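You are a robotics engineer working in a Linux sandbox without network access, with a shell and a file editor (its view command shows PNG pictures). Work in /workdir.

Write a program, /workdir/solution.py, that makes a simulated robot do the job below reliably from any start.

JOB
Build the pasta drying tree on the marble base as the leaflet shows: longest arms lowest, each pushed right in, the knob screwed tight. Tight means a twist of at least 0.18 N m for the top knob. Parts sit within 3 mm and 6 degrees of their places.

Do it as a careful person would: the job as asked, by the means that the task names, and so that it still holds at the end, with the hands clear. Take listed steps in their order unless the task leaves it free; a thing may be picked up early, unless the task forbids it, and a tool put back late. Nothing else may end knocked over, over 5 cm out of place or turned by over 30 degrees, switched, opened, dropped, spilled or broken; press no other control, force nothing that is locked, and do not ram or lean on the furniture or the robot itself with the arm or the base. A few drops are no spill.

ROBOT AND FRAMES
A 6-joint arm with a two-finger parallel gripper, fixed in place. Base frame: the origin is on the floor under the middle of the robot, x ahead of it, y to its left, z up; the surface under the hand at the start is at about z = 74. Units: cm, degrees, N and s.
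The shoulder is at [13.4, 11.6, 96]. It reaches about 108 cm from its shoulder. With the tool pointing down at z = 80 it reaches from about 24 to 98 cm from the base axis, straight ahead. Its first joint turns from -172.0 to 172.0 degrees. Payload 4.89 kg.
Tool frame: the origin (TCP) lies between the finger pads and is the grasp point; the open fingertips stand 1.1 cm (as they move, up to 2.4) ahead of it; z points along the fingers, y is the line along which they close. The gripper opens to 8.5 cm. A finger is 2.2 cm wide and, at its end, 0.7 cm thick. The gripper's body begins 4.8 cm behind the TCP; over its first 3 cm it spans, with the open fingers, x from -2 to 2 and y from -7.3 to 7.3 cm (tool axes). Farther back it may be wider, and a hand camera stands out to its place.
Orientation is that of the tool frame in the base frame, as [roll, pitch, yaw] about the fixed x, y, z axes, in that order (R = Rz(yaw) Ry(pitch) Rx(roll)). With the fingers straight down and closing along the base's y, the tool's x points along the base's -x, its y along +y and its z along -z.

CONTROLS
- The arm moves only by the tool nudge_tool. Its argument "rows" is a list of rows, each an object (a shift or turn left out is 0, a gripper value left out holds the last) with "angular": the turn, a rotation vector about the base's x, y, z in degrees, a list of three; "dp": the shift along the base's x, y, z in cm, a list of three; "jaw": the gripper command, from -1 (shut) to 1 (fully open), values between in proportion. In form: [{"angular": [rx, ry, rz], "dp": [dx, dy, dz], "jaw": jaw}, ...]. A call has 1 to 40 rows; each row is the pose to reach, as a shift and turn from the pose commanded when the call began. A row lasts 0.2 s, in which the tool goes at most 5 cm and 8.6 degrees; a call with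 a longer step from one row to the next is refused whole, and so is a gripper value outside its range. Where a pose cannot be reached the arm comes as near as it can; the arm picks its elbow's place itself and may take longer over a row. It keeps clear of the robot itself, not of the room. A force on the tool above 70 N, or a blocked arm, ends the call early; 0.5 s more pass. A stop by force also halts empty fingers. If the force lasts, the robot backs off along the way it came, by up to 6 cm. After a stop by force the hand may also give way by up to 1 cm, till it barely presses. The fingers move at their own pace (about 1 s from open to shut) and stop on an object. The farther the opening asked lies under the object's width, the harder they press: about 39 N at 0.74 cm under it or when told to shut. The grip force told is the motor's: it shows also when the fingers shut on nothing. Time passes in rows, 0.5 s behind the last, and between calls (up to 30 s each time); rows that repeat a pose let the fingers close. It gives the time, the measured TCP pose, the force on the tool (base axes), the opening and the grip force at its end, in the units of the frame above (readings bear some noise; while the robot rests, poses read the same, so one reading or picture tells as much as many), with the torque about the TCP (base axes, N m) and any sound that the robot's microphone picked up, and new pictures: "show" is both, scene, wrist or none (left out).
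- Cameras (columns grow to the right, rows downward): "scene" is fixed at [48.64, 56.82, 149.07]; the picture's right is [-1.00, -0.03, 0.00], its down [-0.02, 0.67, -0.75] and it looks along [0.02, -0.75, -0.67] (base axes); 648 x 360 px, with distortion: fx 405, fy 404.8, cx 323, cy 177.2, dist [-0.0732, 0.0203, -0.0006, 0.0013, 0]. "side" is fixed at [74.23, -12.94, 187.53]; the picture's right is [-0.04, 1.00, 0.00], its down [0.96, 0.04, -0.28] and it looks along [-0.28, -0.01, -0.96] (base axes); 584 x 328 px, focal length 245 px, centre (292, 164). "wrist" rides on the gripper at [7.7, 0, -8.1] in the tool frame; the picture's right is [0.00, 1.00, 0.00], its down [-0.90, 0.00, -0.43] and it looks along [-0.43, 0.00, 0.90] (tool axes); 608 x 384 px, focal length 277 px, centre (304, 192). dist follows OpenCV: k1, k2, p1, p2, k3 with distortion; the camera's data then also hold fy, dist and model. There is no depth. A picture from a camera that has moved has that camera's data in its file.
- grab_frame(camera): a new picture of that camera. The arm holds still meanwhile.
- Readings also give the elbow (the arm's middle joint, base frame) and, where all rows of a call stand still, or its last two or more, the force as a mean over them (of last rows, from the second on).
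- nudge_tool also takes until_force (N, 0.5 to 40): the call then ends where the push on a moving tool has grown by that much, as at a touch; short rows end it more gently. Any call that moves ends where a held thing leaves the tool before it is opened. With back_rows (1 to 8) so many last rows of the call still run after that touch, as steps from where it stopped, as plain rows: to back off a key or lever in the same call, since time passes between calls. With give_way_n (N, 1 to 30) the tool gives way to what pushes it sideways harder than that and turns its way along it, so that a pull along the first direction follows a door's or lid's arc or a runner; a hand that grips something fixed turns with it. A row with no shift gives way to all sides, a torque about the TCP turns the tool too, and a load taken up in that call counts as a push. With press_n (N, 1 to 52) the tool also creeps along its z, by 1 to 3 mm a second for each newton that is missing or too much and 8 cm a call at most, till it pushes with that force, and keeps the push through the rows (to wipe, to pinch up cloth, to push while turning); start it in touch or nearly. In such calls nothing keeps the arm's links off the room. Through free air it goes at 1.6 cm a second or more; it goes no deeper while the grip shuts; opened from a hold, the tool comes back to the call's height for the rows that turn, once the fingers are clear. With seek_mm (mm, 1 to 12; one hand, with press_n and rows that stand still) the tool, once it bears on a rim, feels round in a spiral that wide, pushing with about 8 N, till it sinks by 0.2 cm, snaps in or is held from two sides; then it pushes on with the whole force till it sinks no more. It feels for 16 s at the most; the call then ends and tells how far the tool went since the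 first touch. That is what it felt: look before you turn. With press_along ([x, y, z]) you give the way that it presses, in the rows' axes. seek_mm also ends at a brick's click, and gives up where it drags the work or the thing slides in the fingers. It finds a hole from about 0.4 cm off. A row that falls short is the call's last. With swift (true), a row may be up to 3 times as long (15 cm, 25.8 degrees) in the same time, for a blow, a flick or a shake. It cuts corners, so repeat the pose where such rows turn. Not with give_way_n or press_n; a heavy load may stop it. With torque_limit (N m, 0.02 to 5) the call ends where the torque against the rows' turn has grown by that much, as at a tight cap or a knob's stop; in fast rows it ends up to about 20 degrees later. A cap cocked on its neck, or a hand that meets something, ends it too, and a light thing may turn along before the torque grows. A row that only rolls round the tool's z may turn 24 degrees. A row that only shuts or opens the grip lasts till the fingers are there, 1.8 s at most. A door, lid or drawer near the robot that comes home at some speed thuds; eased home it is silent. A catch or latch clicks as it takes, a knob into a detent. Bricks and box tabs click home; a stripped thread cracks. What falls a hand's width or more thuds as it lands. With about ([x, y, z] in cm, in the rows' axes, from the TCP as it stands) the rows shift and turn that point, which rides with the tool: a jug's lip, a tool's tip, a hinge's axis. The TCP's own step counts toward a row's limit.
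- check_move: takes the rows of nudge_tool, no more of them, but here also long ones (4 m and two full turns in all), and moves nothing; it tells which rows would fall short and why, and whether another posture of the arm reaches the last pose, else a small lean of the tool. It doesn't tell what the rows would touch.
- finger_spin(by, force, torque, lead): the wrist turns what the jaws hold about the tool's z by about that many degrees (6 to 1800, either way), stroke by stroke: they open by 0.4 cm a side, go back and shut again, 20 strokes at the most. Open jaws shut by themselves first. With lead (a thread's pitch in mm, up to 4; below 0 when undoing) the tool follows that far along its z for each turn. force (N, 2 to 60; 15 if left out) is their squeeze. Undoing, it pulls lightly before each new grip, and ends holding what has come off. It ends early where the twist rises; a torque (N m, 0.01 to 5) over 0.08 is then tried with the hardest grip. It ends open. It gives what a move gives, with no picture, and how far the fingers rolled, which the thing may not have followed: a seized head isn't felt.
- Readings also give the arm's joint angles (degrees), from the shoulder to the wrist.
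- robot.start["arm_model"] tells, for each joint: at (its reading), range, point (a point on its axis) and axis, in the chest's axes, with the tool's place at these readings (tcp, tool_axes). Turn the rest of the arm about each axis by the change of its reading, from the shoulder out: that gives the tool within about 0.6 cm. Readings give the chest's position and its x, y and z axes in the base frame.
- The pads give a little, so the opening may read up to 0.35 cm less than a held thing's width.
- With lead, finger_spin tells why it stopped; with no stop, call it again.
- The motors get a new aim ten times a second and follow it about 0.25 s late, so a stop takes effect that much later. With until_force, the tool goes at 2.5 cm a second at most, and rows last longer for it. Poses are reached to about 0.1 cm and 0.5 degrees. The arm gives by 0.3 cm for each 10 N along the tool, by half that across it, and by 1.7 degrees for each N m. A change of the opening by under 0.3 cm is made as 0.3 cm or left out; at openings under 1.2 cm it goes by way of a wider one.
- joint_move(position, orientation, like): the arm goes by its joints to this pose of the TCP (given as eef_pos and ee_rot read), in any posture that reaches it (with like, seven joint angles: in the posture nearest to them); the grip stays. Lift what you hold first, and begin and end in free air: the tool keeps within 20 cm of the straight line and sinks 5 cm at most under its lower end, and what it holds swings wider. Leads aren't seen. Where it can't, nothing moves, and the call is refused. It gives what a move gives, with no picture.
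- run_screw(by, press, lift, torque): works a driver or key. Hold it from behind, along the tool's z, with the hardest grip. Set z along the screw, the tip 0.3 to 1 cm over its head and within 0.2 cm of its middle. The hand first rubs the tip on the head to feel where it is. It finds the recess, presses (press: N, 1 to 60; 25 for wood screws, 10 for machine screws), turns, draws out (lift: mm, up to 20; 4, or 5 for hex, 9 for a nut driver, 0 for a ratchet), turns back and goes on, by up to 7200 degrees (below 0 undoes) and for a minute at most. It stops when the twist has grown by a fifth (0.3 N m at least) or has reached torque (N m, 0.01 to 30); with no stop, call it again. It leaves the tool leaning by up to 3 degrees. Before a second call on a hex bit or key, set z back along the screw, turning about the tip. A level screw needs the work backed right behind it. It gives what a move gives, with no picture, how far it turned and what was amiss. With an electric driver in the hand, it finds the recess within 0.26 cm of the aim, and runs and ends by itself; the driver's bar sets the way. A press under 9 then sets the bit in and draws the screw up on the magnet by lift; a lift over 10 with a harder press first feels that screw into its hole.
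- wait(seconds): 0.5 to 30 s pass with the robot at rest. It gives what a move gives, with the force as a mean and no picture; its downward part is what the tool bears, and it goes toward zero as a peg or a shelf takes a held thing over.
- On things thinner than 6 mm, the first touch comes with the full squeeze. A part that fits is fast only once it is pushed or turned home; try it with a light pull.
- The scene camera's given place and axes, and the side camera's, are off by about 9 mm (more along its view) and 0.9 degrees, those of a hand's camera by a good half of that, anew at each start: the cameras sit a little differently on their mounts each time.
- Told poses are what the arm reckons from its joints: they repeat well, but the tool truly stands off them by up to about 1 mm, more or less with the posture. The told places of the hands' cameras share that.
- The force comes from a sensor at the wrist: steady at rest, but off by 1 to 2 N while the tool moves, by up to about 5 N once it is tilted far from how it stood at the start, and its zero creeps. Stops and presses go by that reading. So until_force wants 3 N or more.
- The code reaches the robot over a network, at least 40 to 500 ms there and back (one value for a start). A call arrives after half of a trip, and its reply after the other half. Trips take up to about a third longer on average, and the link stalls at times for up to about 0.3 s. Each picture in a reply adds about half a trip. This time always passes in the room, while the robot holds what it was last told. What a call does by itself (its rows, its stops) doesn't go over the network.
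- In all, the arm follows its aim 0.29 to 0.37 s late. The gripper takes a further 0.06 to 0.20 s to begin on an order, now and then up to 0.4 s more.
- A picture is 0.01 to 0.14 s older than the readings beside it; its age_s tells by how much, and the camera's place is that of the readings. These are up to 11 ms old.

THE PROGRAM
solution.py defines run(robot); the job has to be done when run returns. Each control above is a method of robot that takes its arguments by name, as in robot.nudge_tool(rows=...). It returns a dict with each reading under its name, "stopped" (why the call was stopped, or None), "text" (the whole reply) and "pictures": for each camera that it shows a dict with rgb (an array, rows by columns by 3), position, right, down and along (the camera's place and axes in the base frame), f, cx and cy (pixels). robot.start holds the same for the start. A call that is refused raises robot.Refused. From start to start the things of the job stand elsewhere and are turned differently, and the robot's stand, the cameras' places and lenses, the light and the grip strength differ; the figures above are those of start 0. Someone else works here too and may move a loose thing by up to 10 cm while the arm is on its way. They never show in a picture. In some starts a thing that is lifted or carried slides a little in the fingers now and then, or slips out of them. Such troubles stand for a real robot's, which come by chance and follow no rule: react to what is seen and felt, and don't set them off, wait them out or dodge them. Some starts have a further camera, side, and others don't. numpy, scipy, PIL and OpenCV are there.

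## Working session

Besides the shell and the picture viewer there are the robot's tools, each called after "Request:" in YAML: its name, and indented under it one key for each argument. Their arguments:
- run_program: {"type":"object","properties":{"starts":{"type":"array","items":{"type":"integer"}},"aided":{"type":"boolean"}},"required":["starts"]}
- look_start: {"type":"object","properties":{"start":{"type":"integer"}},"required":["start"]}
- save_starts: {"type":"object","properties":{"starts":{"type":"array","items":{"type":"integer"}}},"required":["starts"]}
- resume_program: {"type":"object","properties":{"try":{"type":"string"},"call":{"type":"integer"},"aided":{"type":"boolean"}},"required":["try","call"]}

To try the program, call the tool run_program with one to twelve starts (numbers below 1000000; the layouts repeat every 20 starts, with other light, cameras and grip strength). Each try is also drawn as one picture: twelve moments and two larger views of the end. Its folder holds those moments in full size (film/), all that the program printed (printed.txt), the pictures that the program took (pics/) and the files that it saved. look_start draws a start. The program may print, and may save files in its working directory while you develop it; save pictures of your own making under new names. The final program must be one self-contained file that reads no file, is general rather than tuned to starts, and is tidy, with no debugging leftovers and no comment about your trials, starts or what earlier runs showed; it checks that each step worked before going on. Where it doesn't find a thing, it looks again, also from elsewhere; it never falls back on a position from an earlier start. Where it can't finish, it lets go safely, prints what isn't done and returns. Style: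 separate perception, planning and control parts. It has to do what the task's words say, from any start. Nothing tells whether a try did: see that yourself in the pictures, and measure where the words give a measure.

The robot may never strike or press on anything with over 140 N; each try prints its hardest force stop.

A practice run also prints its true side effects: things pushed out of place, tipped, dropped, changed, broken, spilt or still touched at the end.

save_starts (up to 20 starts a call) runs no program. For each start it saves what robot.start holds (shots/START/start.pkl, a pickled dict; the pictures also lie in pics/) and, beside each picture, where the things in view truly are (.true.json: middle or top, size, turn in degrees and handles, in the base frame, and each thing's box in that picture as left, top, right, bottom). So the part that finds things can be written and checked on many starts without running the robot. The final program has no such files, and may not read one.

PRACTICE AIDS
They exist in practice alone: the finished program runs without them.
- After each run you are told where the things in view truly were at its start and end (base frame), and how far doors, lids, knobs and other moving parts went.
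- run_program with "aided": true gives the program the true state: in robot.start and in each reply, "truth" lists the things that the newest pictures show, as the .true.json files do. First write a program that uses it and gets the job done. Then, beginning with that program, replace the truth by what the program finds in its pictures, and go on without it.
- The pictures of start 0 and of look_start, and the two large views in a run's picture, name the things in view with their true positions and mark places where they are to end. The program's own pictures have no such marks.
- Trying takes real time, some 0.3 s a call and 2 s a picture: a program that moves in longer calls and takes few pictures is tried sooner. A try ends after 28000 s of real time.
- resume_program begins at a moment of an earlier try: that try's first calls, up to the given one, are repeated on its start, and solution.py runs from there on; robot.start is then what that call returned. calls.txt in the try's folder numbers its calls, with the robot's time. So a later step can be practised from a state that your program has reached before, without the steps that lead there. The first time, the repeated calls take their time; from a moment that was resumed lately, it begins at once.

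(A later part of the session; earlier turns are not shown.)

View /workdir/v/a.png

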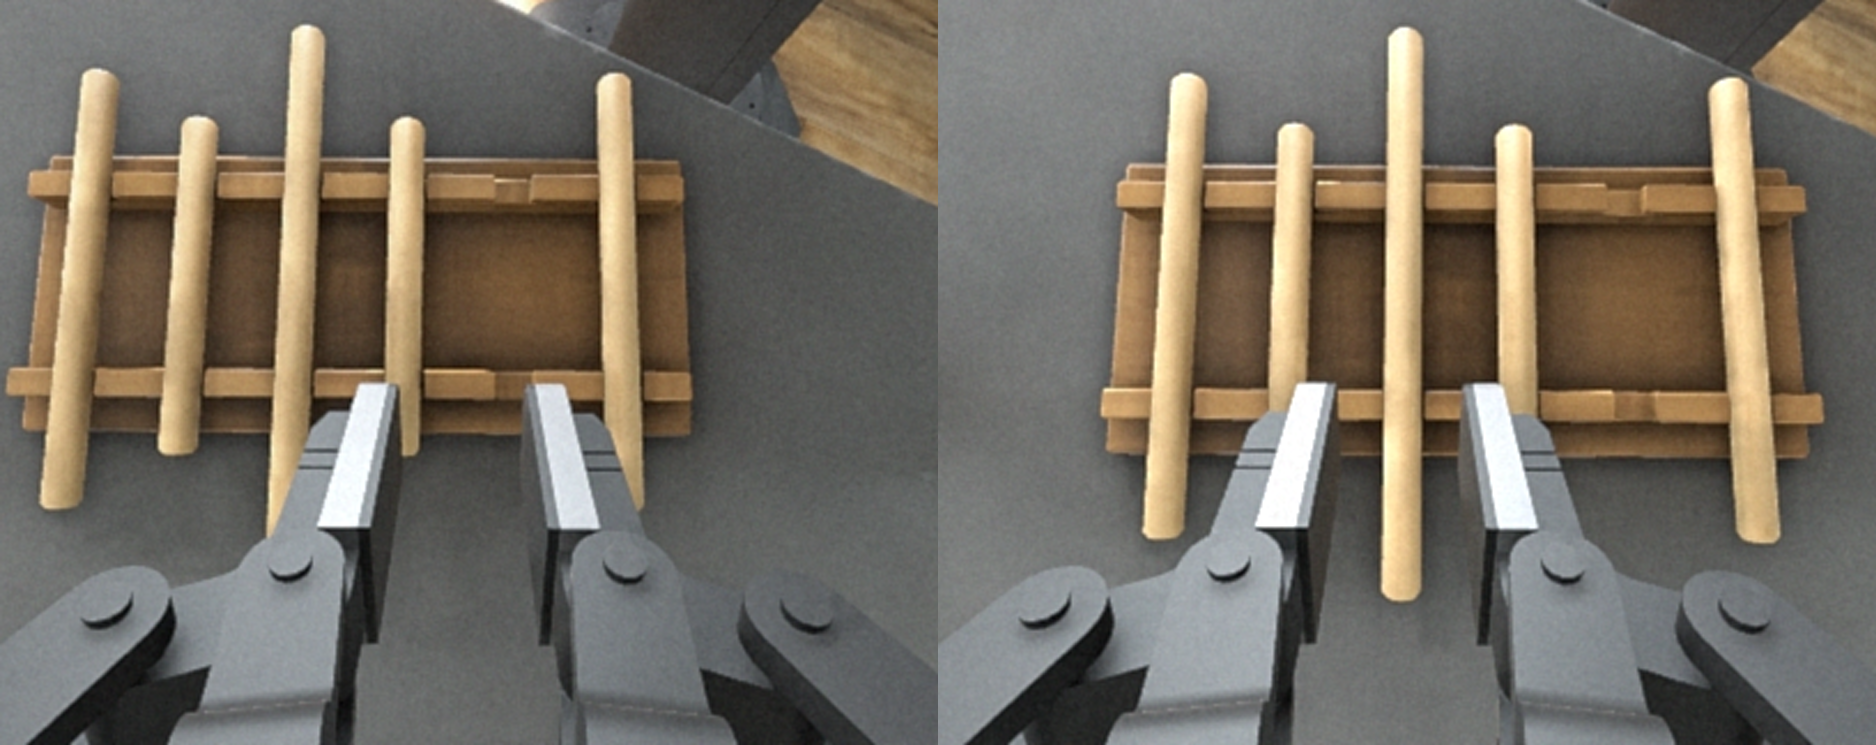

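```bash
cd /workdir; ls; wc -l src/*.py; cat mk.sh
```

```text
dev
env.py
fake.py
lc.py
lg.py
mk.sh
ortho.py
ortho2.py
pics
runs
shots
solution.py
src
src_019
start0
t.py
t2.py
t3.py
t4.py
t5.py
t6.py
t7.py
t_kin.py
t_plan.py
tr.py
v
vw.py
  122 src/a0_base.py
  117 src/a1_things.py
  105 src/a2_see.py
  229 src/a2b_fit.py
   60 src/a2bb_rod.py
  210 src/a2c_find.py
  163 src/a3_plan.py
  318 src/a3b_grasp.py
  144 src/a4_control.py
  475 src/a5_job.py
 1943 total
#!/bin/bash
cd /workdir; if [ "$1" = final ]; then cat src/a*.py > solution.py; else cat src/a*.py dev/rec.py "$@" > solution.py; fi; python -m pyflakes solution.py 2>/dev/null; python -c "import ast;ast.parse(open('solution.py').read())"
```

```bash
cd /workdir; cat src/a0_base.py src/a1_things.py
```

```text
"""Builds the pasta drying tree on its marble base.

The hand camera surveys the table. Then, in the leaflet's order, each part is looked at again,
gripped, measured in the hand against the rod or its socket, and put in under a force limit.
Sections: geometry, things, perception, planning, control, job. Units: cm, degrees, N.
"""
from collections import namedtuple
from contextlib import suppress
from dataclasses import dataclass
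from functools import cached_property
from itertools import islice, product

import cv2
import numpy as np
from scipy.optimize import least_squares
from scipy.spatial.transform import Rotation


class Trouble(Exception):
    """A step did not work."""


class Slipped(Trouble):
    """The hand has lost its part."""


# ======================================================================================
# Geometry. A pose is a 4 x 4 matrix.
# ======================================================================================

UP = np.array([0.0, 0.0, 1.0])


def unit(v):
    return np.asarray(v, float) / np.linalg.norm(v, axis=-1, keepdims=True)


def dot(a, b):
    return np.sum(a * b, -1)


def heading(degrees):
    """The level unit vector with this azimuth."""
    a = np.radians(degrees)
    return np.stack([np.cos(a), np.sin(a), np.zeros_like(a)], -1)


def azimuth(v):
    return np.degrees(np.arctan2(v[1], v[0]))


def wrap(angle, period=360.0):
    return (angle + period / 2) % period - period / 2


def turn(*vector):
    """The rotation matrix of a rotation vector."""
    return Rotation.from_rotvec(vector, degrees=True).as_matrix()


def turn_vector(matrix):
    return Rotation.from_matrix(matrix).as_rotvec(degrees=True)


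def pose(position=(0, 0, 0), rotation=np.eye(3)):
    result = np.eye(4)
    result[:3, :3], result[:3, 3] = rotation, position
    return result


def inverse(frame):
    return pose(-frame[:3, :3].T @ frame[:3, 3], frame[:3, :3].T)


def place(frame, points):
    """Points given in the frame, in the frame's parent."""
    return np.asarray(points) @ frame[:3, :3].T + frame[:3, 3]


def shifted(frame, shift):
    return pose(frame[:3, 3] + shift, frame[:3, :3])


def backed(frame, distance):
    """The frame drawn back along its own z."""
    return frame @ pose(-distance * UP)


def nudged(frame, change):
    """The frame shifted by change[:3] and turned by change[3:], both in its own axes."""
    return frame @ pose(change[:3], turn(*change[3:]))


def offset(frame, other):
    """The change that nudges the frame onto the other."""
    step = inverse(frame) @ other
    return np.r_[step[:3, 3], turn_vector(step[:3, :3])]


def upright(position, yaw=0.0):
    return pose(position, turn(0, 0, yaw))


def lying(position, yaw):
    """A frame whose z is level at this azimuth and whose x points up."""
    return pose(position, np.c_[UP, np.cross(heading(yaw), UP), heading(yaw)])


def levelled(frame, height):
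    """The frame moved to this height, with its z swung level."""
    swing = np.degrees(np.arcsin(frame[2, 2])) * unit(np.cross(UP, frame[:3, 2]))
    return pose((*frame[:2, 3], height), turn(*swing) @ frame[:3, :3])


def leaning(yaw, tilt):
    """Tool axes with the camera side toward yaw and the fingers tilted that way from straight down."""
    return turn(0, 0, yaw) @ np.diag([1.0, -1.0, -1.0]) @ turn(0, tilt, 0)


def box_corners(*spans):
    return np.array(list(product(*spans)), float)


# ======================================================================================
# Things: the robot's hand and the parts of the kit.
# ======================================================================================

TABLE, TABLE_DEPTH, TABLE_WIDTH = 74.0, 55.0, 120.0
WIDEST = 8.53
CAMERA_MOUNT = pose([7.69, 0.0, -8.11], turn(0, -25.5, 0) @ turn(0, 0, 90))


def fingertip(opening):
    """How far the fingertips stand ahead of the TCP."""
    return 1.1 + np.sqrt(5.7 ** 2 - (opening / 2 - 0.6) ** 2) - 4.37


@dataclass(frozen=True, eq=False)
class Kind:
    """A turned shape about the z axis, with its origin in its middle."""
    name: str
    family: str
    profile: np.ndarray  # (radius, z) from bottom to top
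    dark: bool = False

    @property
    def length(self):
        return 2 * self.profile[-1, 1]

    @property
    def radius(self):
        return self.profile[:, 0].max()

    @property
    def sockets(self):
        """The azimuths of a hub's sockets; the faces of its square bore lie at 0, 90, ..."""
        return [yaw + 45 * self.dark for yaw in range(0, 360, 90) if self.family == "hub"]


def mirrored(length, *end):
    """The profile of a shape with two like ends, each given as (radius, distance from the end)."""
    half = np.array(end) - (0, length / 2)
    return np.r_[half, half[::-1] * (1, -1)]


SLEEVE_END = (1.5, 0), (1.5, 0.5), (1.2, 1.4)
LONG_SLEEVE = Kind("long sleeve", "sleeve", mirrored(10.0, *SLEEVE_END))
SHORT_SLEEVE = Kind("short sleeve", "sleeve", mirrored(3.6, *SLEEVE_END))
PALE_HUB = Kind("pale hub", "hub", mirrored(2.4, (2.65, 0), (2.8, 0.15)))
DARK_HUB = Kind("dark hub", "hub", PALE_HUB.profile, dark=True)
ARMS = LONG_ARM, MEDIUM_ARM, SHORT_ARM = [Kind(f"{size} arm", "arm", mirrored(length, (0.35, 0), (0.5, 0.15)))
                                          for size, length in (("long", 16.0), ("medium", 13.0), ("short", 10.0))]
KNOB = Kind("knob", "knob", np.array([(1.15, -2.02), (1.15, -0.57), (1.7, 0.03), (1.7, 0.93), (1.18, 1.53),
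                                      (0.05, 2.02)]), dark=True)
STUD = Kind("stud", "base", np.array([(0.3, -0.69), (0.3, 0.5), (0.25, 0.62), (0.15, 0.69)]))
MARBLE = Kind("marble base", "base", mirrored(2.4, (8.3, 0), (8.5, 0.2)))

LEAFLET_STEPS = ([LONG_SLEEVE, PALE_HUB] + [LONG_ARM] * 4 + [SHORT_SLEEVE, DARK_HUB] + [MEDIUM_ARM] * 4
                 + [SHORT_SLEEVE, PALE_HUB] + [SHORT_ARM] * 4 + [KNOB])

SQUARE_BORE, ROUND_BORE, SOCKET_WIDTH, SOCKET_DEPTH = 0.86, 1.2, 1.05, 2.0
DROOP = 3.0  # of an arm in its socket
ROD_WIDTH, THREAD_PITCH = 0.8, 1.0  # the pitch in mm
ROD_SHOULDER = 25.5  # above the middle of the marble
RACK_HEIGHT = 2.09  # of an arm's axis above the table
LEAFLET_WIDTH, LEAFLET_HEIGHT, LEAFLET_DEPTH = 42.0, 26.7, 13.0


@dataclass
class Solid:
    """A box (three half sizes) or a cylinder along z (radius and half length)."""
    frame: np.ndarray
    half: tuple

    def distance(self, points):
        local = np.abs((points - self.frame[:3, 3]) @ self.frame[:3, :3])
        if len(self.half) == 2:
            local = np.stack([np.hypot(local[..., 0], local[..., 1]), local[..., 2]], -1)
        over = local - self.half
        return np.linalg.norm(np.maximum(over, 0), axis=-1) + np.minimum(over.max(-1), 0)

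    def hides(self, points, eye):
        """Which points lie in or behind the solid, as seen from the eye."""
        start, way = place(inverse(self.frame), eye), (points - eye) @ self.frame[:3, :3] + 1e-9
        half = np.array(self.half)[[-len(self.half), 1 if len(self.half) == 3 else 0, -1]]
        one, other = (half - start) / way, (-half - start) / way
        enters, leaves = np.minimum(one, other).max(-1), np.maximum(one, other).min(-1)
        if len(self.half) == 2:
            square = dot(way[..., :2], way[..., :2])
            middle = -(way[..., :2] @ start[:2]) / square
            root = np.sqrt(np.maximum(middle ** 2 - (start[:2] @ start[:2] - half[0] ** 2) / square, 0))
            enters, leaves = np.maximum(enters, middle - root), np.minimum(leaves, middle + root)
        return np.maximum(enters, 0) < np.minimum(leaves, 1)


@dataclass(eq=False)
class Part:
    kind: Kind
    pose: np.ndarray

    @property
    def centre(self):
        return self.pose[:3, 3]

    @property
    def stands(self):
        return abs(self.pose[2, 2]) > 0.9

    def solid(self, margin=0.0):
        return Solid(self.pose, (self.kind.radius + margin, self.kind.length / 2 + margin))


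def leaflet_solids(frame, margin):
    """The leaning sheet and the prop behind it; the frame lies mid on its lower edge, x toward the prop."""
    lean = np.degrees(np.arctan2(LEAFLET_DEPTH, LEAFLET_HEIGHT))
    sheet = frame @ pose([LEAFLET_DEPTH / 2, 0, LEAFLET_HEIGHT / 2], turn(0, lean, 0))
    half = np.array([0.2, LEAFLET_WIDTH / 2, np.hypot(LEAFLET_DEPTH, LEAFLET_HEIGHT) / 2])
    return [Solid(sheet, half + margin), Solid(sheet @ pose([6, 0, -3]), half + (6, 0, -3) + margin),
            Solid(frame @ pose([10, 0, 0]), half * (0, 1, 0) + (10, 0, 0.5) + margin)]
```

```bash
cd /workdir; cat src/a2_see.py src/a2b_fit.py src/a2bb_rod.py
```

```text
# ======================================================================================
# Perception
# ======================================================================================

@dataclass
class HandCamera:
    """What is learnt about the hand camera while the job runs."""
    error: tuple = (0.0,) * 6  # its true place against the told one, in its own axes
    cast: float = 0.0  # the warmth that grey has in its pictures


def ramp(value, low, high):
    return np.clip((value - low) / (high - low), 0, 1)


def warmth(rgb):
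    return np.log((rgb[..., 0] + 8.0) / (rgb[..., 2] + 8.0))


def brightness(rgb):
    return np.log(rgb[..., 1] + 8.0)


class View:
    """One picture from the hand camera."""

    def __init__(self, picture, hand_camera, opening):
        self.rgb = np.asarray(picture["rgb"])
        axes = np.c_[picture["right"], picture["down"], picture["along"]]
        self.told = pose(picture["position"], Rotation.from_matrix(axes).as_matrix())
        self.smooth = cv2.GaussianBlur(np.float32(self.rgb), (0, 0), 0.6)
        self.tool = self.told @ inverse(CAMERA_MOUNT)
        self.focal, self.centre = picture["f"], np.array([picture["cx"], picture["cy"]])
        self.hand_camera, self.opening = hand_camera, opening

    @property
    def camera(self):
        return nudged(self.told, self.hand_camera.error)

    @cached_property
    def edge_energy(self):
        """The products of the picture's slopes, xx, xy and yy, blurred so that a thin line counts as one edge."""
        dx, dy = (cv2.Sobel(self.smooth, -1, *order, scale=1 / 8) for order in ((1, 0), (0, 1)))
        return cv2.GaussianBlur(np.dstack([dot(dx, dx), dot(dx, dy), dot(dy, dy)]), (0, 0), 0.8)

    def project(self, points):
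        local = place(inverse(self.camera), points)
        return self.centre + self.focal * local[..., :2] / np.maximum(local[..., 2:], 0.5)

    def colours(self, pixels):
        """The colours at a two-dimensional array of pixels."""
        return cv2.remap(self.smooth, np.float32(pixels), None, cv2.INTER_LINEAR, borderMode=cv2.BORDER_REPLICATE)

    def shows(self, pixels, margin=4):
        """Which pixels lie inside the picture."""
        return np.all((pixels > margin) & (pixels < np.array(self.rgb.shape[1::-1]) - margin - 1), -1)

    def rays(self, pixels):
        """Lines of sight in the camera's own axes."""
        return unit(np.c_[(pixels - self.centre) / self.focal, np.ones(len(pixels))])

    def hand_mask(self, margin):
        """The pixels that the gripper covers, and those within the margin of them."""
        mask = np.zeros(self.rgb.shape[:2], np.uint8)
        gap, tip = self.opening / 2, fingertip(self.opening)
        pad = np.r_[box_corners((-1.1, 1.1), (gap, gap + 0.75), [tip]),
                    box_corners((-1.1, 1.1), (gap, gap + 1.3), (tip - 0.65, tip - 3.8))]
        link = np.r_[box_corners((-1.9, 1.9), (gap - 0.3, gap + 2.2), [tip - 3.9]),
                     box_corners((-1.9, 1.9), (0, 7.3), [-6.0])]
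        for piece, side in product((pad, link), (1, -1)):
            outline = cv2.convexHull(self.project(place(self.tool, piece * (1, side, 1))).astype(np.int32))
            cv2.fillConvexPoly(mask, outline, 1)
        return cv2.dilate(mask, np.ones((2 * margin + 1,) * 2, np.uint8)) > 0


def calibrate(views):
    """The mount error that best makes the lines of sight to matching spots meet."""
    sift, matcher = cv2.SIFT_create(1200, contrastThreshold=0.02, enable_precise_upscale=True), cv2.BFMatcher()
    spots = []
    for view in views:
        keys, looks = sift.detectAndCompute(cv2.cvtColor(view.rgb, cv2.COLOR_RGB2GRAY), np.uint8(~view.hand_mask(25)))
        spots.append((view.rays(np.array([key.pt for key in keys]).reshape(-1, 2)), looks))
    pairs = np.array([(i, j, *spots[i][0][best.queryIdx], *spots[j][0][best.trainIdx])
                      for i in range(len(views)) for j in range(i) if min(len(spots[i][0]), len(spots[j][0])) > 1
                      for best, second in matcher.knnMatch(spots[i][1], spots[j][1], 2)
                      if best.distance < 0.7 * second.distance])
    told = np.array([view.told for view in views])

    def misses(error, chosen):
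        cameras = told @ nudged(np.eye(4), error)
        one, other = cameras[chosen[:, 0].astype(int)], cameras[chosen[:, 1].astype(int)]
        ray = np.einsum("nij,nj->ni", one[:, :3, :3], chosen[:, 2:5])
        other_ray = np.einsum("nij,nj->ni", other[:, :3, :3], chosen[:, 5:8])
        baseline = (one - other)[:, :3, 3]
        normal, other_normal = np.cross(baseline, ray), np.cross(baseline, other_ray)
        spread = np.sqrt(dot(normal, normal) + dot(other_normal, other_normal)) + 1e-9
        return views[0].focal * dot(normal, other_ray) / spread

    error = np.zeros(6)
    for gate in (15.0, 4.0, 1.5):
        chosen = pairs[np.abs(misses(error, pairs)) < gate]
        error = least_squares(lambda e: np.r_[misses(e, chosen), np.tile(e / 8, 100)], error,
                              loss="cauchy", f_scale=gate / 4).x
    return error


# ---- Fitting a shape to the edges in pictures ----

FLANK, RIM, HOLE = range(3)  # sorts of edges: the long sides of an arm, all other outlines, and mouths of holes


def contour(kind, eye):
    """Samples of the edges that a shape shows to an eye in its own frame.

    Rows of point, tangent, direction away from the wood, and the sort of edge."""
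    spacing = max(0.1, np.linalg.norm(eye) / 90)
    (radii, levels), steps = kind.profile.T, np.diff(kind.profile, axis=0)
    normals = np.r_[[(0, -1)], unit(steps[:, ::-1] * (1, -1)), [(0, 1)]]
    found = []

    def add(points, tangents, outward, sort):
        points, tangents, outward = np.broadcast_arrays(points, tangents, outward)
        found.append(np.c_[points, tangents, outward, np.full(len(points), sort)])

    for radius, level, below, above in zip(radii, levels, normals, normals[1:]):
        out = heading(np.linspace(0, 360, int(6.3 * radius / spacing) + 12, endpoint=False))
        points = radius * out + level * UP
        lower, upper = (dot(n[0] * out + n[1] * UP, eye - points) for n in (below, above))
        edge = lower * upper < 0
        if below[0] * above[1] > below[1] * above[0]:
            add(points[edge], np.cross(UP, out[edge]), (below + above)[0] * out[edge] + (below + above)[1] * UP, RIM)
    for (radius, level), step, normal in zip(kind.profile, steps, normals[1:]):
        cosine = (radius - normal[1] / normal[0] * (eye[2] - level)) / (np.hypot(*eye[:2]) + 1e-9)
        count = int(np.linalg.norm(step) / spacing)
        if abs(cosine) < 1 and count:
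            for out in heading(azimuth(eye) + np.degrees(np.arccos(cosine)) * np.array([1, -1])):
                along = step[0] * out + step[1] * UP
                shares = (np.arange(count)[:, None] + 0.5) / count
                add(radius * out + level * UP + shares * along, along, normal[0] * out + normal[1] * UP,
                    FLANK if kind.family == "arm" else RIM)

    end = np.sign(eye[2]) * levels[-1] * UP
    out = heading(np.arange(0, 360, 15.0))
    if abs(unit(eye - end)[2]) > 0.4 and kind.family == "sleeve":
        add(end - 0.1 * unit(end) + ROUND_BORE / 2 * out, np.cross(UP, out), -out, HOLE)
    if abs(unit(eye - end)[2]) > 0.4 and kind.family == "hub":
        for face in out[::6]:
            along = np.cross(UP, face)
            shares = np.linspace(-0.3, 0.3, int(3 / spacing))[:, None]
            add(end + SQUARE_BORE / 2 * face + shares * along, along, -face, HOLE)
    for axis in heading(np.array(kind.sockets)):
        if unit(eye - kind.radius * axis) @ axis > 0.15:
            spokes = out[:, :1] * np.cross(UP, axis) + out[:, 1:2] * UP
            depth = np.sqrt(kind.radius ** 2 - (SOCKET_WIDTH / 2 * out[:, :1]) ** 2)
            add(depth * axis + SOCKET_WIDTH / 2 * spokes, np.cross(axis, spokes), -spokes, HOLE)

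    samples = np.vstack(found)
    sight = samples[:, None, :3] + np.geomspace(0.2, 8, 16)[:, None] * unit(eye - samples[:, :3])[:, None]
    inside = np.interp(sight[..., 2], levels, radii, left=0, right=0) - np.hypot(sight[..., 0], sight[..., 1])
    return samples[inside.max(1) < 0.03]


def behind_fingers(view, points):
    """Which points the fingers hide, or come close to hiding."""
    local, eye = (place(inverse(view.tool), each) for each in (points, view.camera[:3, 3]))
    x, y, z = np.moveaxis(local[:, None] + np.linspace(0, 0.9, 90)[:, None] * (eye - local)[:, None], -1, 0)
    gap, back = view.opening / 2, fingertip(view.opening) - z
    pads = (np.abs(x) < 1.25) & (np.abs(np.abs(y) - gap - 0.6) < 0.85) & (back > -0.1) & (back < 4)
    links = (np.abs(x) < 2.0) & (np.abs(y) < 7.5) & (back > 3.7) & ((np.abs(y) > gap - 0.6) | (z < -3.9))
    return (pads | links).any(1)


def find_edges(view, pixels, normals, wooden, darkening, reach):
    """Along each normal: how far off the best edge lies, and its weight from 0 to 1.

    An edge may lead from wood to something else if wooden is set, and from bright to dark where darkening is."""
    steps = np.arange(-reach - 3, reach + 3.1, 0.5)
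    rgb = view.colours(pixels[:, None] + steps[:, None] * normals[:, None])
    warm, bright = warmth(rgb) - view.hand_camera.cast, brightness(rgb)
    wood = np.maximum(ramp(warm, 0.12, 0.3), ramp(rgb[..., 0], 195, 240))
    inner, outer, steps = np.s_[:, 1:-9], np.s_[:, 9:-1], steps[5:-5]
    darker = bright[inner] - bright[outer]
    stands_out = np.maximum(warm[inner] - warm[outer], 0) * 2 + 0.7 * darker * (1 - ramp(warm[outer], 0.3, 0.6))
    stands_out = np.maximum(stands_out, np.maximum(1.5 * (warm[inner] - warm[outer]), 0.3 * np.abs(darker)))
    likely = np.maximum(darkening[:, None] * 1.5 * darker, wooden * stands_out * wood[inner])
    slope = np.linalg.norm(rgb[:, 6:-4] - rgb[:, 4:-6], axis=-1)
    before, here, after = slope[:, :-2], slope[:, 1:-1], slope[:, 2:]
    score = np.tanh(2 * likely[:, 1:-1]) * np.tanh(here / 20) * ((here >= before) & (here > after))
    best = np.arange(len(pixels)), np.argmax(score * np.exp(-0.5 * (steps[1:-1] / reach) ** 2), 1)
    vertex = 0.25 * (before - after)[best] / np.minimum((before - 2 * here + after)[best], -1e-6)
    return steps[1:-1][best[1]] + np.clip(vertex, -0.25, 0.25), np.maximum(score[best], 0)


@dataclass
class Fit:
    pose: np.ndarray
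    support: np.ndarray  # for each sort of edge, the share that the pictures bear out; NaN if none is in view

    @property
    def outer(self):
        """The lesser support of flanks and rims."""
        return np.nan_to_num(np.fmin(self.support[FLANK], self.support[RIM]))

    @property
    def overall(self):
        return np.nansum(self.support) / max(np.isfinite(self.support).sum(), 1)


def fit(kind, guess, views, spread, reaches=(8, 5, 3, 2, 2), held=False, screens=()):
    """Refines the pose of a shape; spread is how sure the guess is, along and about its own axes.

    A held shape's pose is in the tool frame. The screens are solids that may hide it."""
    change = np.zeros(7)  # the last entry: by how many pixels blur swells the outline
    prior = 1 / np.r_[spread, 0.3]
    for reach in reaches:
        slopes, gaps, weights, sorts = [], [], [], []
        for view in views:
            frame = (view.tool if held else np.eye(4)) @ nudged(guess, change[:6])
            eye = view.camera[:3, 3]
            samples = contour(kind, place(inverse(frame), eye))
            points = place(frame, samples[:, :3])
            seen = view.shows(view.project(points)) & ~behind_fingers(view, points)
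            for screen in screens:
                seen &= ~screen.hides(points, eye)
            if not seen.any():
                continue
            local, tangents, outward, sort = np.split(samples[seen], (3, 6, 9), 1)
            pixels = view.project(points[seen])
            along, away = (view.project(place(frame, local + 0.01 * d)) - pixels for d in (tangents, outward))
            normals = unit(along[:, ::-1] * (1, -1) + 1e-12)
            normals *= np.where(dot(normals, away) < 0, -1, 1)[:, None]
            stone = kind is MARBLE
            gap, weight = find_edges(view, pixels, normals, not stone, (sort[:, 0] == HOLE) | stone, reach)
            moves = [dot(view.project(place(nudged(frame, d), local)) - pixels, normals) for d in np.eye(6) / 100]
            slopes.append(np.c_[100 * np.transpose(moves), sort != HOLE])
            gaps.append(gap - change[6] * (sort[:, 0] != HOLE))
            weights.append(weight)
            sorts.append(sort[:, 0])
        if not slopes:
            return Fit(guess, np.full(3, np.nan))
        slopes, gaps, weights, sorts = map(np.concatenate, (slopes, gaps, weights, sorts))
        step = np.zeros(7)
        for scale in (reach / 2, reach / 3, reach / 4, reach / 4):
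            trust = weights / (1 + ((gaps - slopes @ step) / scale) ** 2)
            step = np.linalg.solve(slopes.T * trust @ slopes + np.diag(prior ** 2),
                                   slopes.T @ (trust * gaps) - prior ** 2 * change)
        change += step
    agree = (np.abs(gaps - slopes @ step) < 1.2) & (weights > 0.15)
    return Fit(nudged(guess, change[:6]),
               np.array([agree[sorts == sort].mean() if (sorts == sort).sum() > 4 else np.nan for sort in range(3)]))


def fit_held(kind, guess, views):
    """The pose in the tool frame of a part that was gripped at the guess, and may have slid or tipped since."""
    spread, least = (0.2, 0.2, 0.2, 0.3, 0.3, 6), 0.4
    if kind.family == "arm":
        # The camera can hardly tell an arm's height, so the height is kept unless the tip is clearly off.
        found = fit(kind, guess, views, (0.01, 0.1, 0.15, 0.7, 0.05, 0.1), (5, 3, 2, 2), held=True)
        if found.outer > 0.6 and abs(offset(guess, found.pose)[2]) < 0.18:
            return found.pose
        spread, least = (0.15, 0.1, 0.04, 0.7, 1.0, 0.1), 0.65
    up, pads = UP @ views[-1].tool[:3, :3], pose((fingertip(2 * kind.radius) - 1) * UP)
    slender, fits = kind.length > 5 * kind.radius, []
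    for slide, tip in product((0, 0.3, 0.6, 1.0), (0, 3, -3, 7, -7, 12, -12) if slender else [0]):
        start = shifted(pads @ pose(0, turn(0, tip, 0)) @ inverse(pads) @ guess, -slide * up)
        found = fit(kind, start, views, spread, (5, 3, 2, 2), held=True)
        fits.append((found.overall - 0.1 * slide - 0.015 * abs(tip), found))
        if fits[0][0] > 0.85:
            break
    found = max(fits, key=lambda each: each[0])[1]
    return found.pose if found.outer > least else guess


def fit_resting(part, views, screens, reaches, askew=False):
    """Fits a part that stands, lies level or, if that is allowed, lies askew. A hub's yaw need not be known."""
    kind, guess = part.kind, part.pose
    if askew:
        found = fit(kind, guess, views, (0.5, 0.5, 0.5, 3, 3, 0.1), reaches, screens=screens)
        usual = [height for height in (RACK_HEIGHT, kind.radius) if abs(found.pose[2, 3] - TABLE - height) < 0.25]
        if not usual or abs(found.pose[2, 2]) > 0.03:
            return found
        guess, reaches = levelled(found.pose, TABLE + usual[0]), (3, 2, 2)
    spread = (0.5, 0.5, 0.05, 0.1, 0.1, 10) if part.stands else (0.02, 0.4, 0.5, 3, 0.1, 0.1)
    found = fit(kind, guess, views, spread, reaches, screens=screens)
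    if kind.family == "hub" and found.outer > 0.5 and not found.support[HOLE] > 0.8:
        turned = [fit(kind, found.pose @ upright(0, yaw), views, spread, (4, 3, 2, 2), screens=screens)
                  for yaw in range(0, 90, 15)]
        found = max(turned, key=lambda each: np.nansum(each.support))
    return found


def fit_marble(guess, views, screens=()):
    return fit(MARBLE, guess, views, (1, 1, 0.05, 0.1, 0.1, 0.1), screens=screens)


def marble_has_stayed(site, views):
    found = fit_marble(site.marble.pose, views, site.tree()[1:])
    return found.outer > 0.4 and np.linalg.norm(offset(site.marble.pose, found.pose)[:2]) < 0.25


def fit_on_rod(site, part, views):
    """Fits a sleeve or hub that has just been built in."""
    return fit(part.kind, site.rod @ part.pose, views, (0.05, 0.05, 0.1, 0.1, 0.1, 3), screens=site.tree(part)[1:])


def fit_hub(site, hub, views, screens):
    """Fits a hub that is built in; it has some play round the rod."""
    fits = []
    for yaw in (0, 5, -5, 10, -10):
        guess = site.rod @ hub.pose @ upright(0, yaw)
        fits.append(fit(hub.kind, guess, views, (0.1, 0.1, 0.08, 0.2, 0.2, 2), screens=site.tree(hub)[1:] + screens))
        if fits[-1].support[HOLE] > 0.6:
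            return fits[-1]
    return fits[0]


def sagging(kind, seat, lack):
    """The pose of an arm that hangs in its socket and lacks this much to its seat."""
    mouth = place(seat, (kind.length / 2 - SOCKET_DEPTH) * UP)
    droop = DROOP * SOCKET_DEPTH / (SOCKET_DEPTH - np.clip(lack, 0, 1.3))
    return pose(mouth, turn(*droop * np.cross(seat[:3, 2], UP))) @ pose(-mouth) @ backed(seat, lack)


def fit_in_socket(site, part, views):
    """Fits an arm that is built in."""
    fits, screens = [], site.tree(part)[1:]
    for lack, yaw in product((0, 0.5, 1.0), (0, 2, -2, 4.5, -4.5)):
        guess = sagging(part.kind, site.rod @ upright(0, yaw) @ part.pose, lack)
        found = fit(part.kind, guess, views, (0.1, 0.2, 0.3, 1, 0.5, 0.1), (6, 4, 3, 2, 2), screens=screens)
        fits.append((found.overall - 0.1 * lack - 0.01 * abs(yaw), found))
        if fits[-1][0] > 0.85:
            break
    return max(fits, key=lambda each: each[0])[1]


# ---- The rod: its frame lies on its shoulder, with x across two of its faces ----

def rod_contour(eye):
    """Rows of point and tangent on the edges that the top of the rod shows to an eye in its frame."""
    faces, half = heading(np.arange(0, 360, 90)), ROD_WIDTH / 2
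    found = []
    for face, onward in zip(faces, np.roll(faces, -1, 0)):
        found += [np.r_[half * face + share * onward, onward] for share in np.linspace(-0.35, 0.35, 20)]
        if max(eye @ face, eye @ onward) > half:
            found += [np.r_[0.96 * half * (face + onward) - depth * UP, UP] for depth in np.linspace(0.2, 3.5, 7)]
    found, middle = np.array(found), STUD.length / 2 * UP
    found = found[~Part(STUD, pose(middle)).solid(0.04).hides(found[:, :3], eye)]
    outline = contour(STUD, eye - middle)[:, :6] + np.r_[middle, 0, 0, 0]
    return np.r_[found, outline[outline[:, 2] > 0.4]]


def rod_scores(view, frame, shifts, held):
    """How well the picture's edges fit the rod, for each shift in pixels; 0 if too little of it is in view."""
    eye = view.camera[:3, 3]
    samples = rod_contour(place(inverse(frame), eye))
    points = place(frame, samples[:, :3])
    seen = view.shows(view.project(points)) & ~behind_fingers(view, points)
    if held:
        seen &= ~Solid(view.tool @ held.frame, held.half).hides(points, eye)
    if seen.mean() < 0.6:
        return np.zeros(len(shifts))
    pixels = view.project(points[seen])
    x, y = unit(view.project(points[seen] + 0.01 * samples[seen, 3:] @ frame[:3, :3].T) - pixels).T
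    energy = cv2.remap(view.edge_energy, np.float32(pixels + shifts[:, None]), None, cv2.INTER_LINEAR)
    return np.log1p(np.maximum(dot(energy, np.c_[y * y, -2 * x * y, x * x]), 0) / 30).mean(1)


def fit_rod(guess, views, reach, turns=(0,), held=None):
    """The rod's frame, within reach of the guess and at about one of these turns from it; None if it isn't there.

    Held is a solid in the tool frame that may hide it."""
    def pixel_shifts(view, frame, shifts):
        return view.project(frame[:3, 3] + shifts) - view.project(frame[:3, 3])

    across = np.arange(-reach, reach + 0.01, 0.04)
    shifts, frames = box_corners(across, across, (-0.08, 0, 0.08)), [guess @ upright(0, yaw) for yaw in turns]
    table = np.array([sum(rod_scores(view, frame, pixel_shifts(view, frame, shifts), held) for view in views)
                      for frame in frames])
    which, shift = np.unravel_index(table.argmax(), table.shape)
    rough = shifted(frames[which], shifts[shift])

    shifts = box_corners(*[np.arange(-3, 3.1, 0.2)] * 2)
    frames = [rough @ upright(0, yaw) for yaw in (np.arange(-8, 8.1, 0.5) if len(turns) > 1 else [0])]
    table = np.array([[rod_scores(view, frame, shifts, held) for view in views] for frame in frames])
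    which = table.max(2).sum(1).argmax()
    aside = [rod_scores(view, frames[which], 12 * heading(np.arange(0, 360, 20))[:, :2], held).mean() for view in views]
    clear = [(view, shifts[scores.argmax()]) for view, scores, ground in zip(views, table[which], aside)
             if scores.max() > ground + 1.0]
    if len(clear) < max(len(views) / 2, min(len(views), 2)):
        return None
    move = least_squares(lambda d: np.concatenate([pixel_shifts(view, rough, d) - seen for view, seen in clear] + [d]),
                         np.zeros(3), loss="soft_l1").x
    return shifted(frames[which], move * (1, 1, 0) + (guess - rough)[2, 3] * UP)
```

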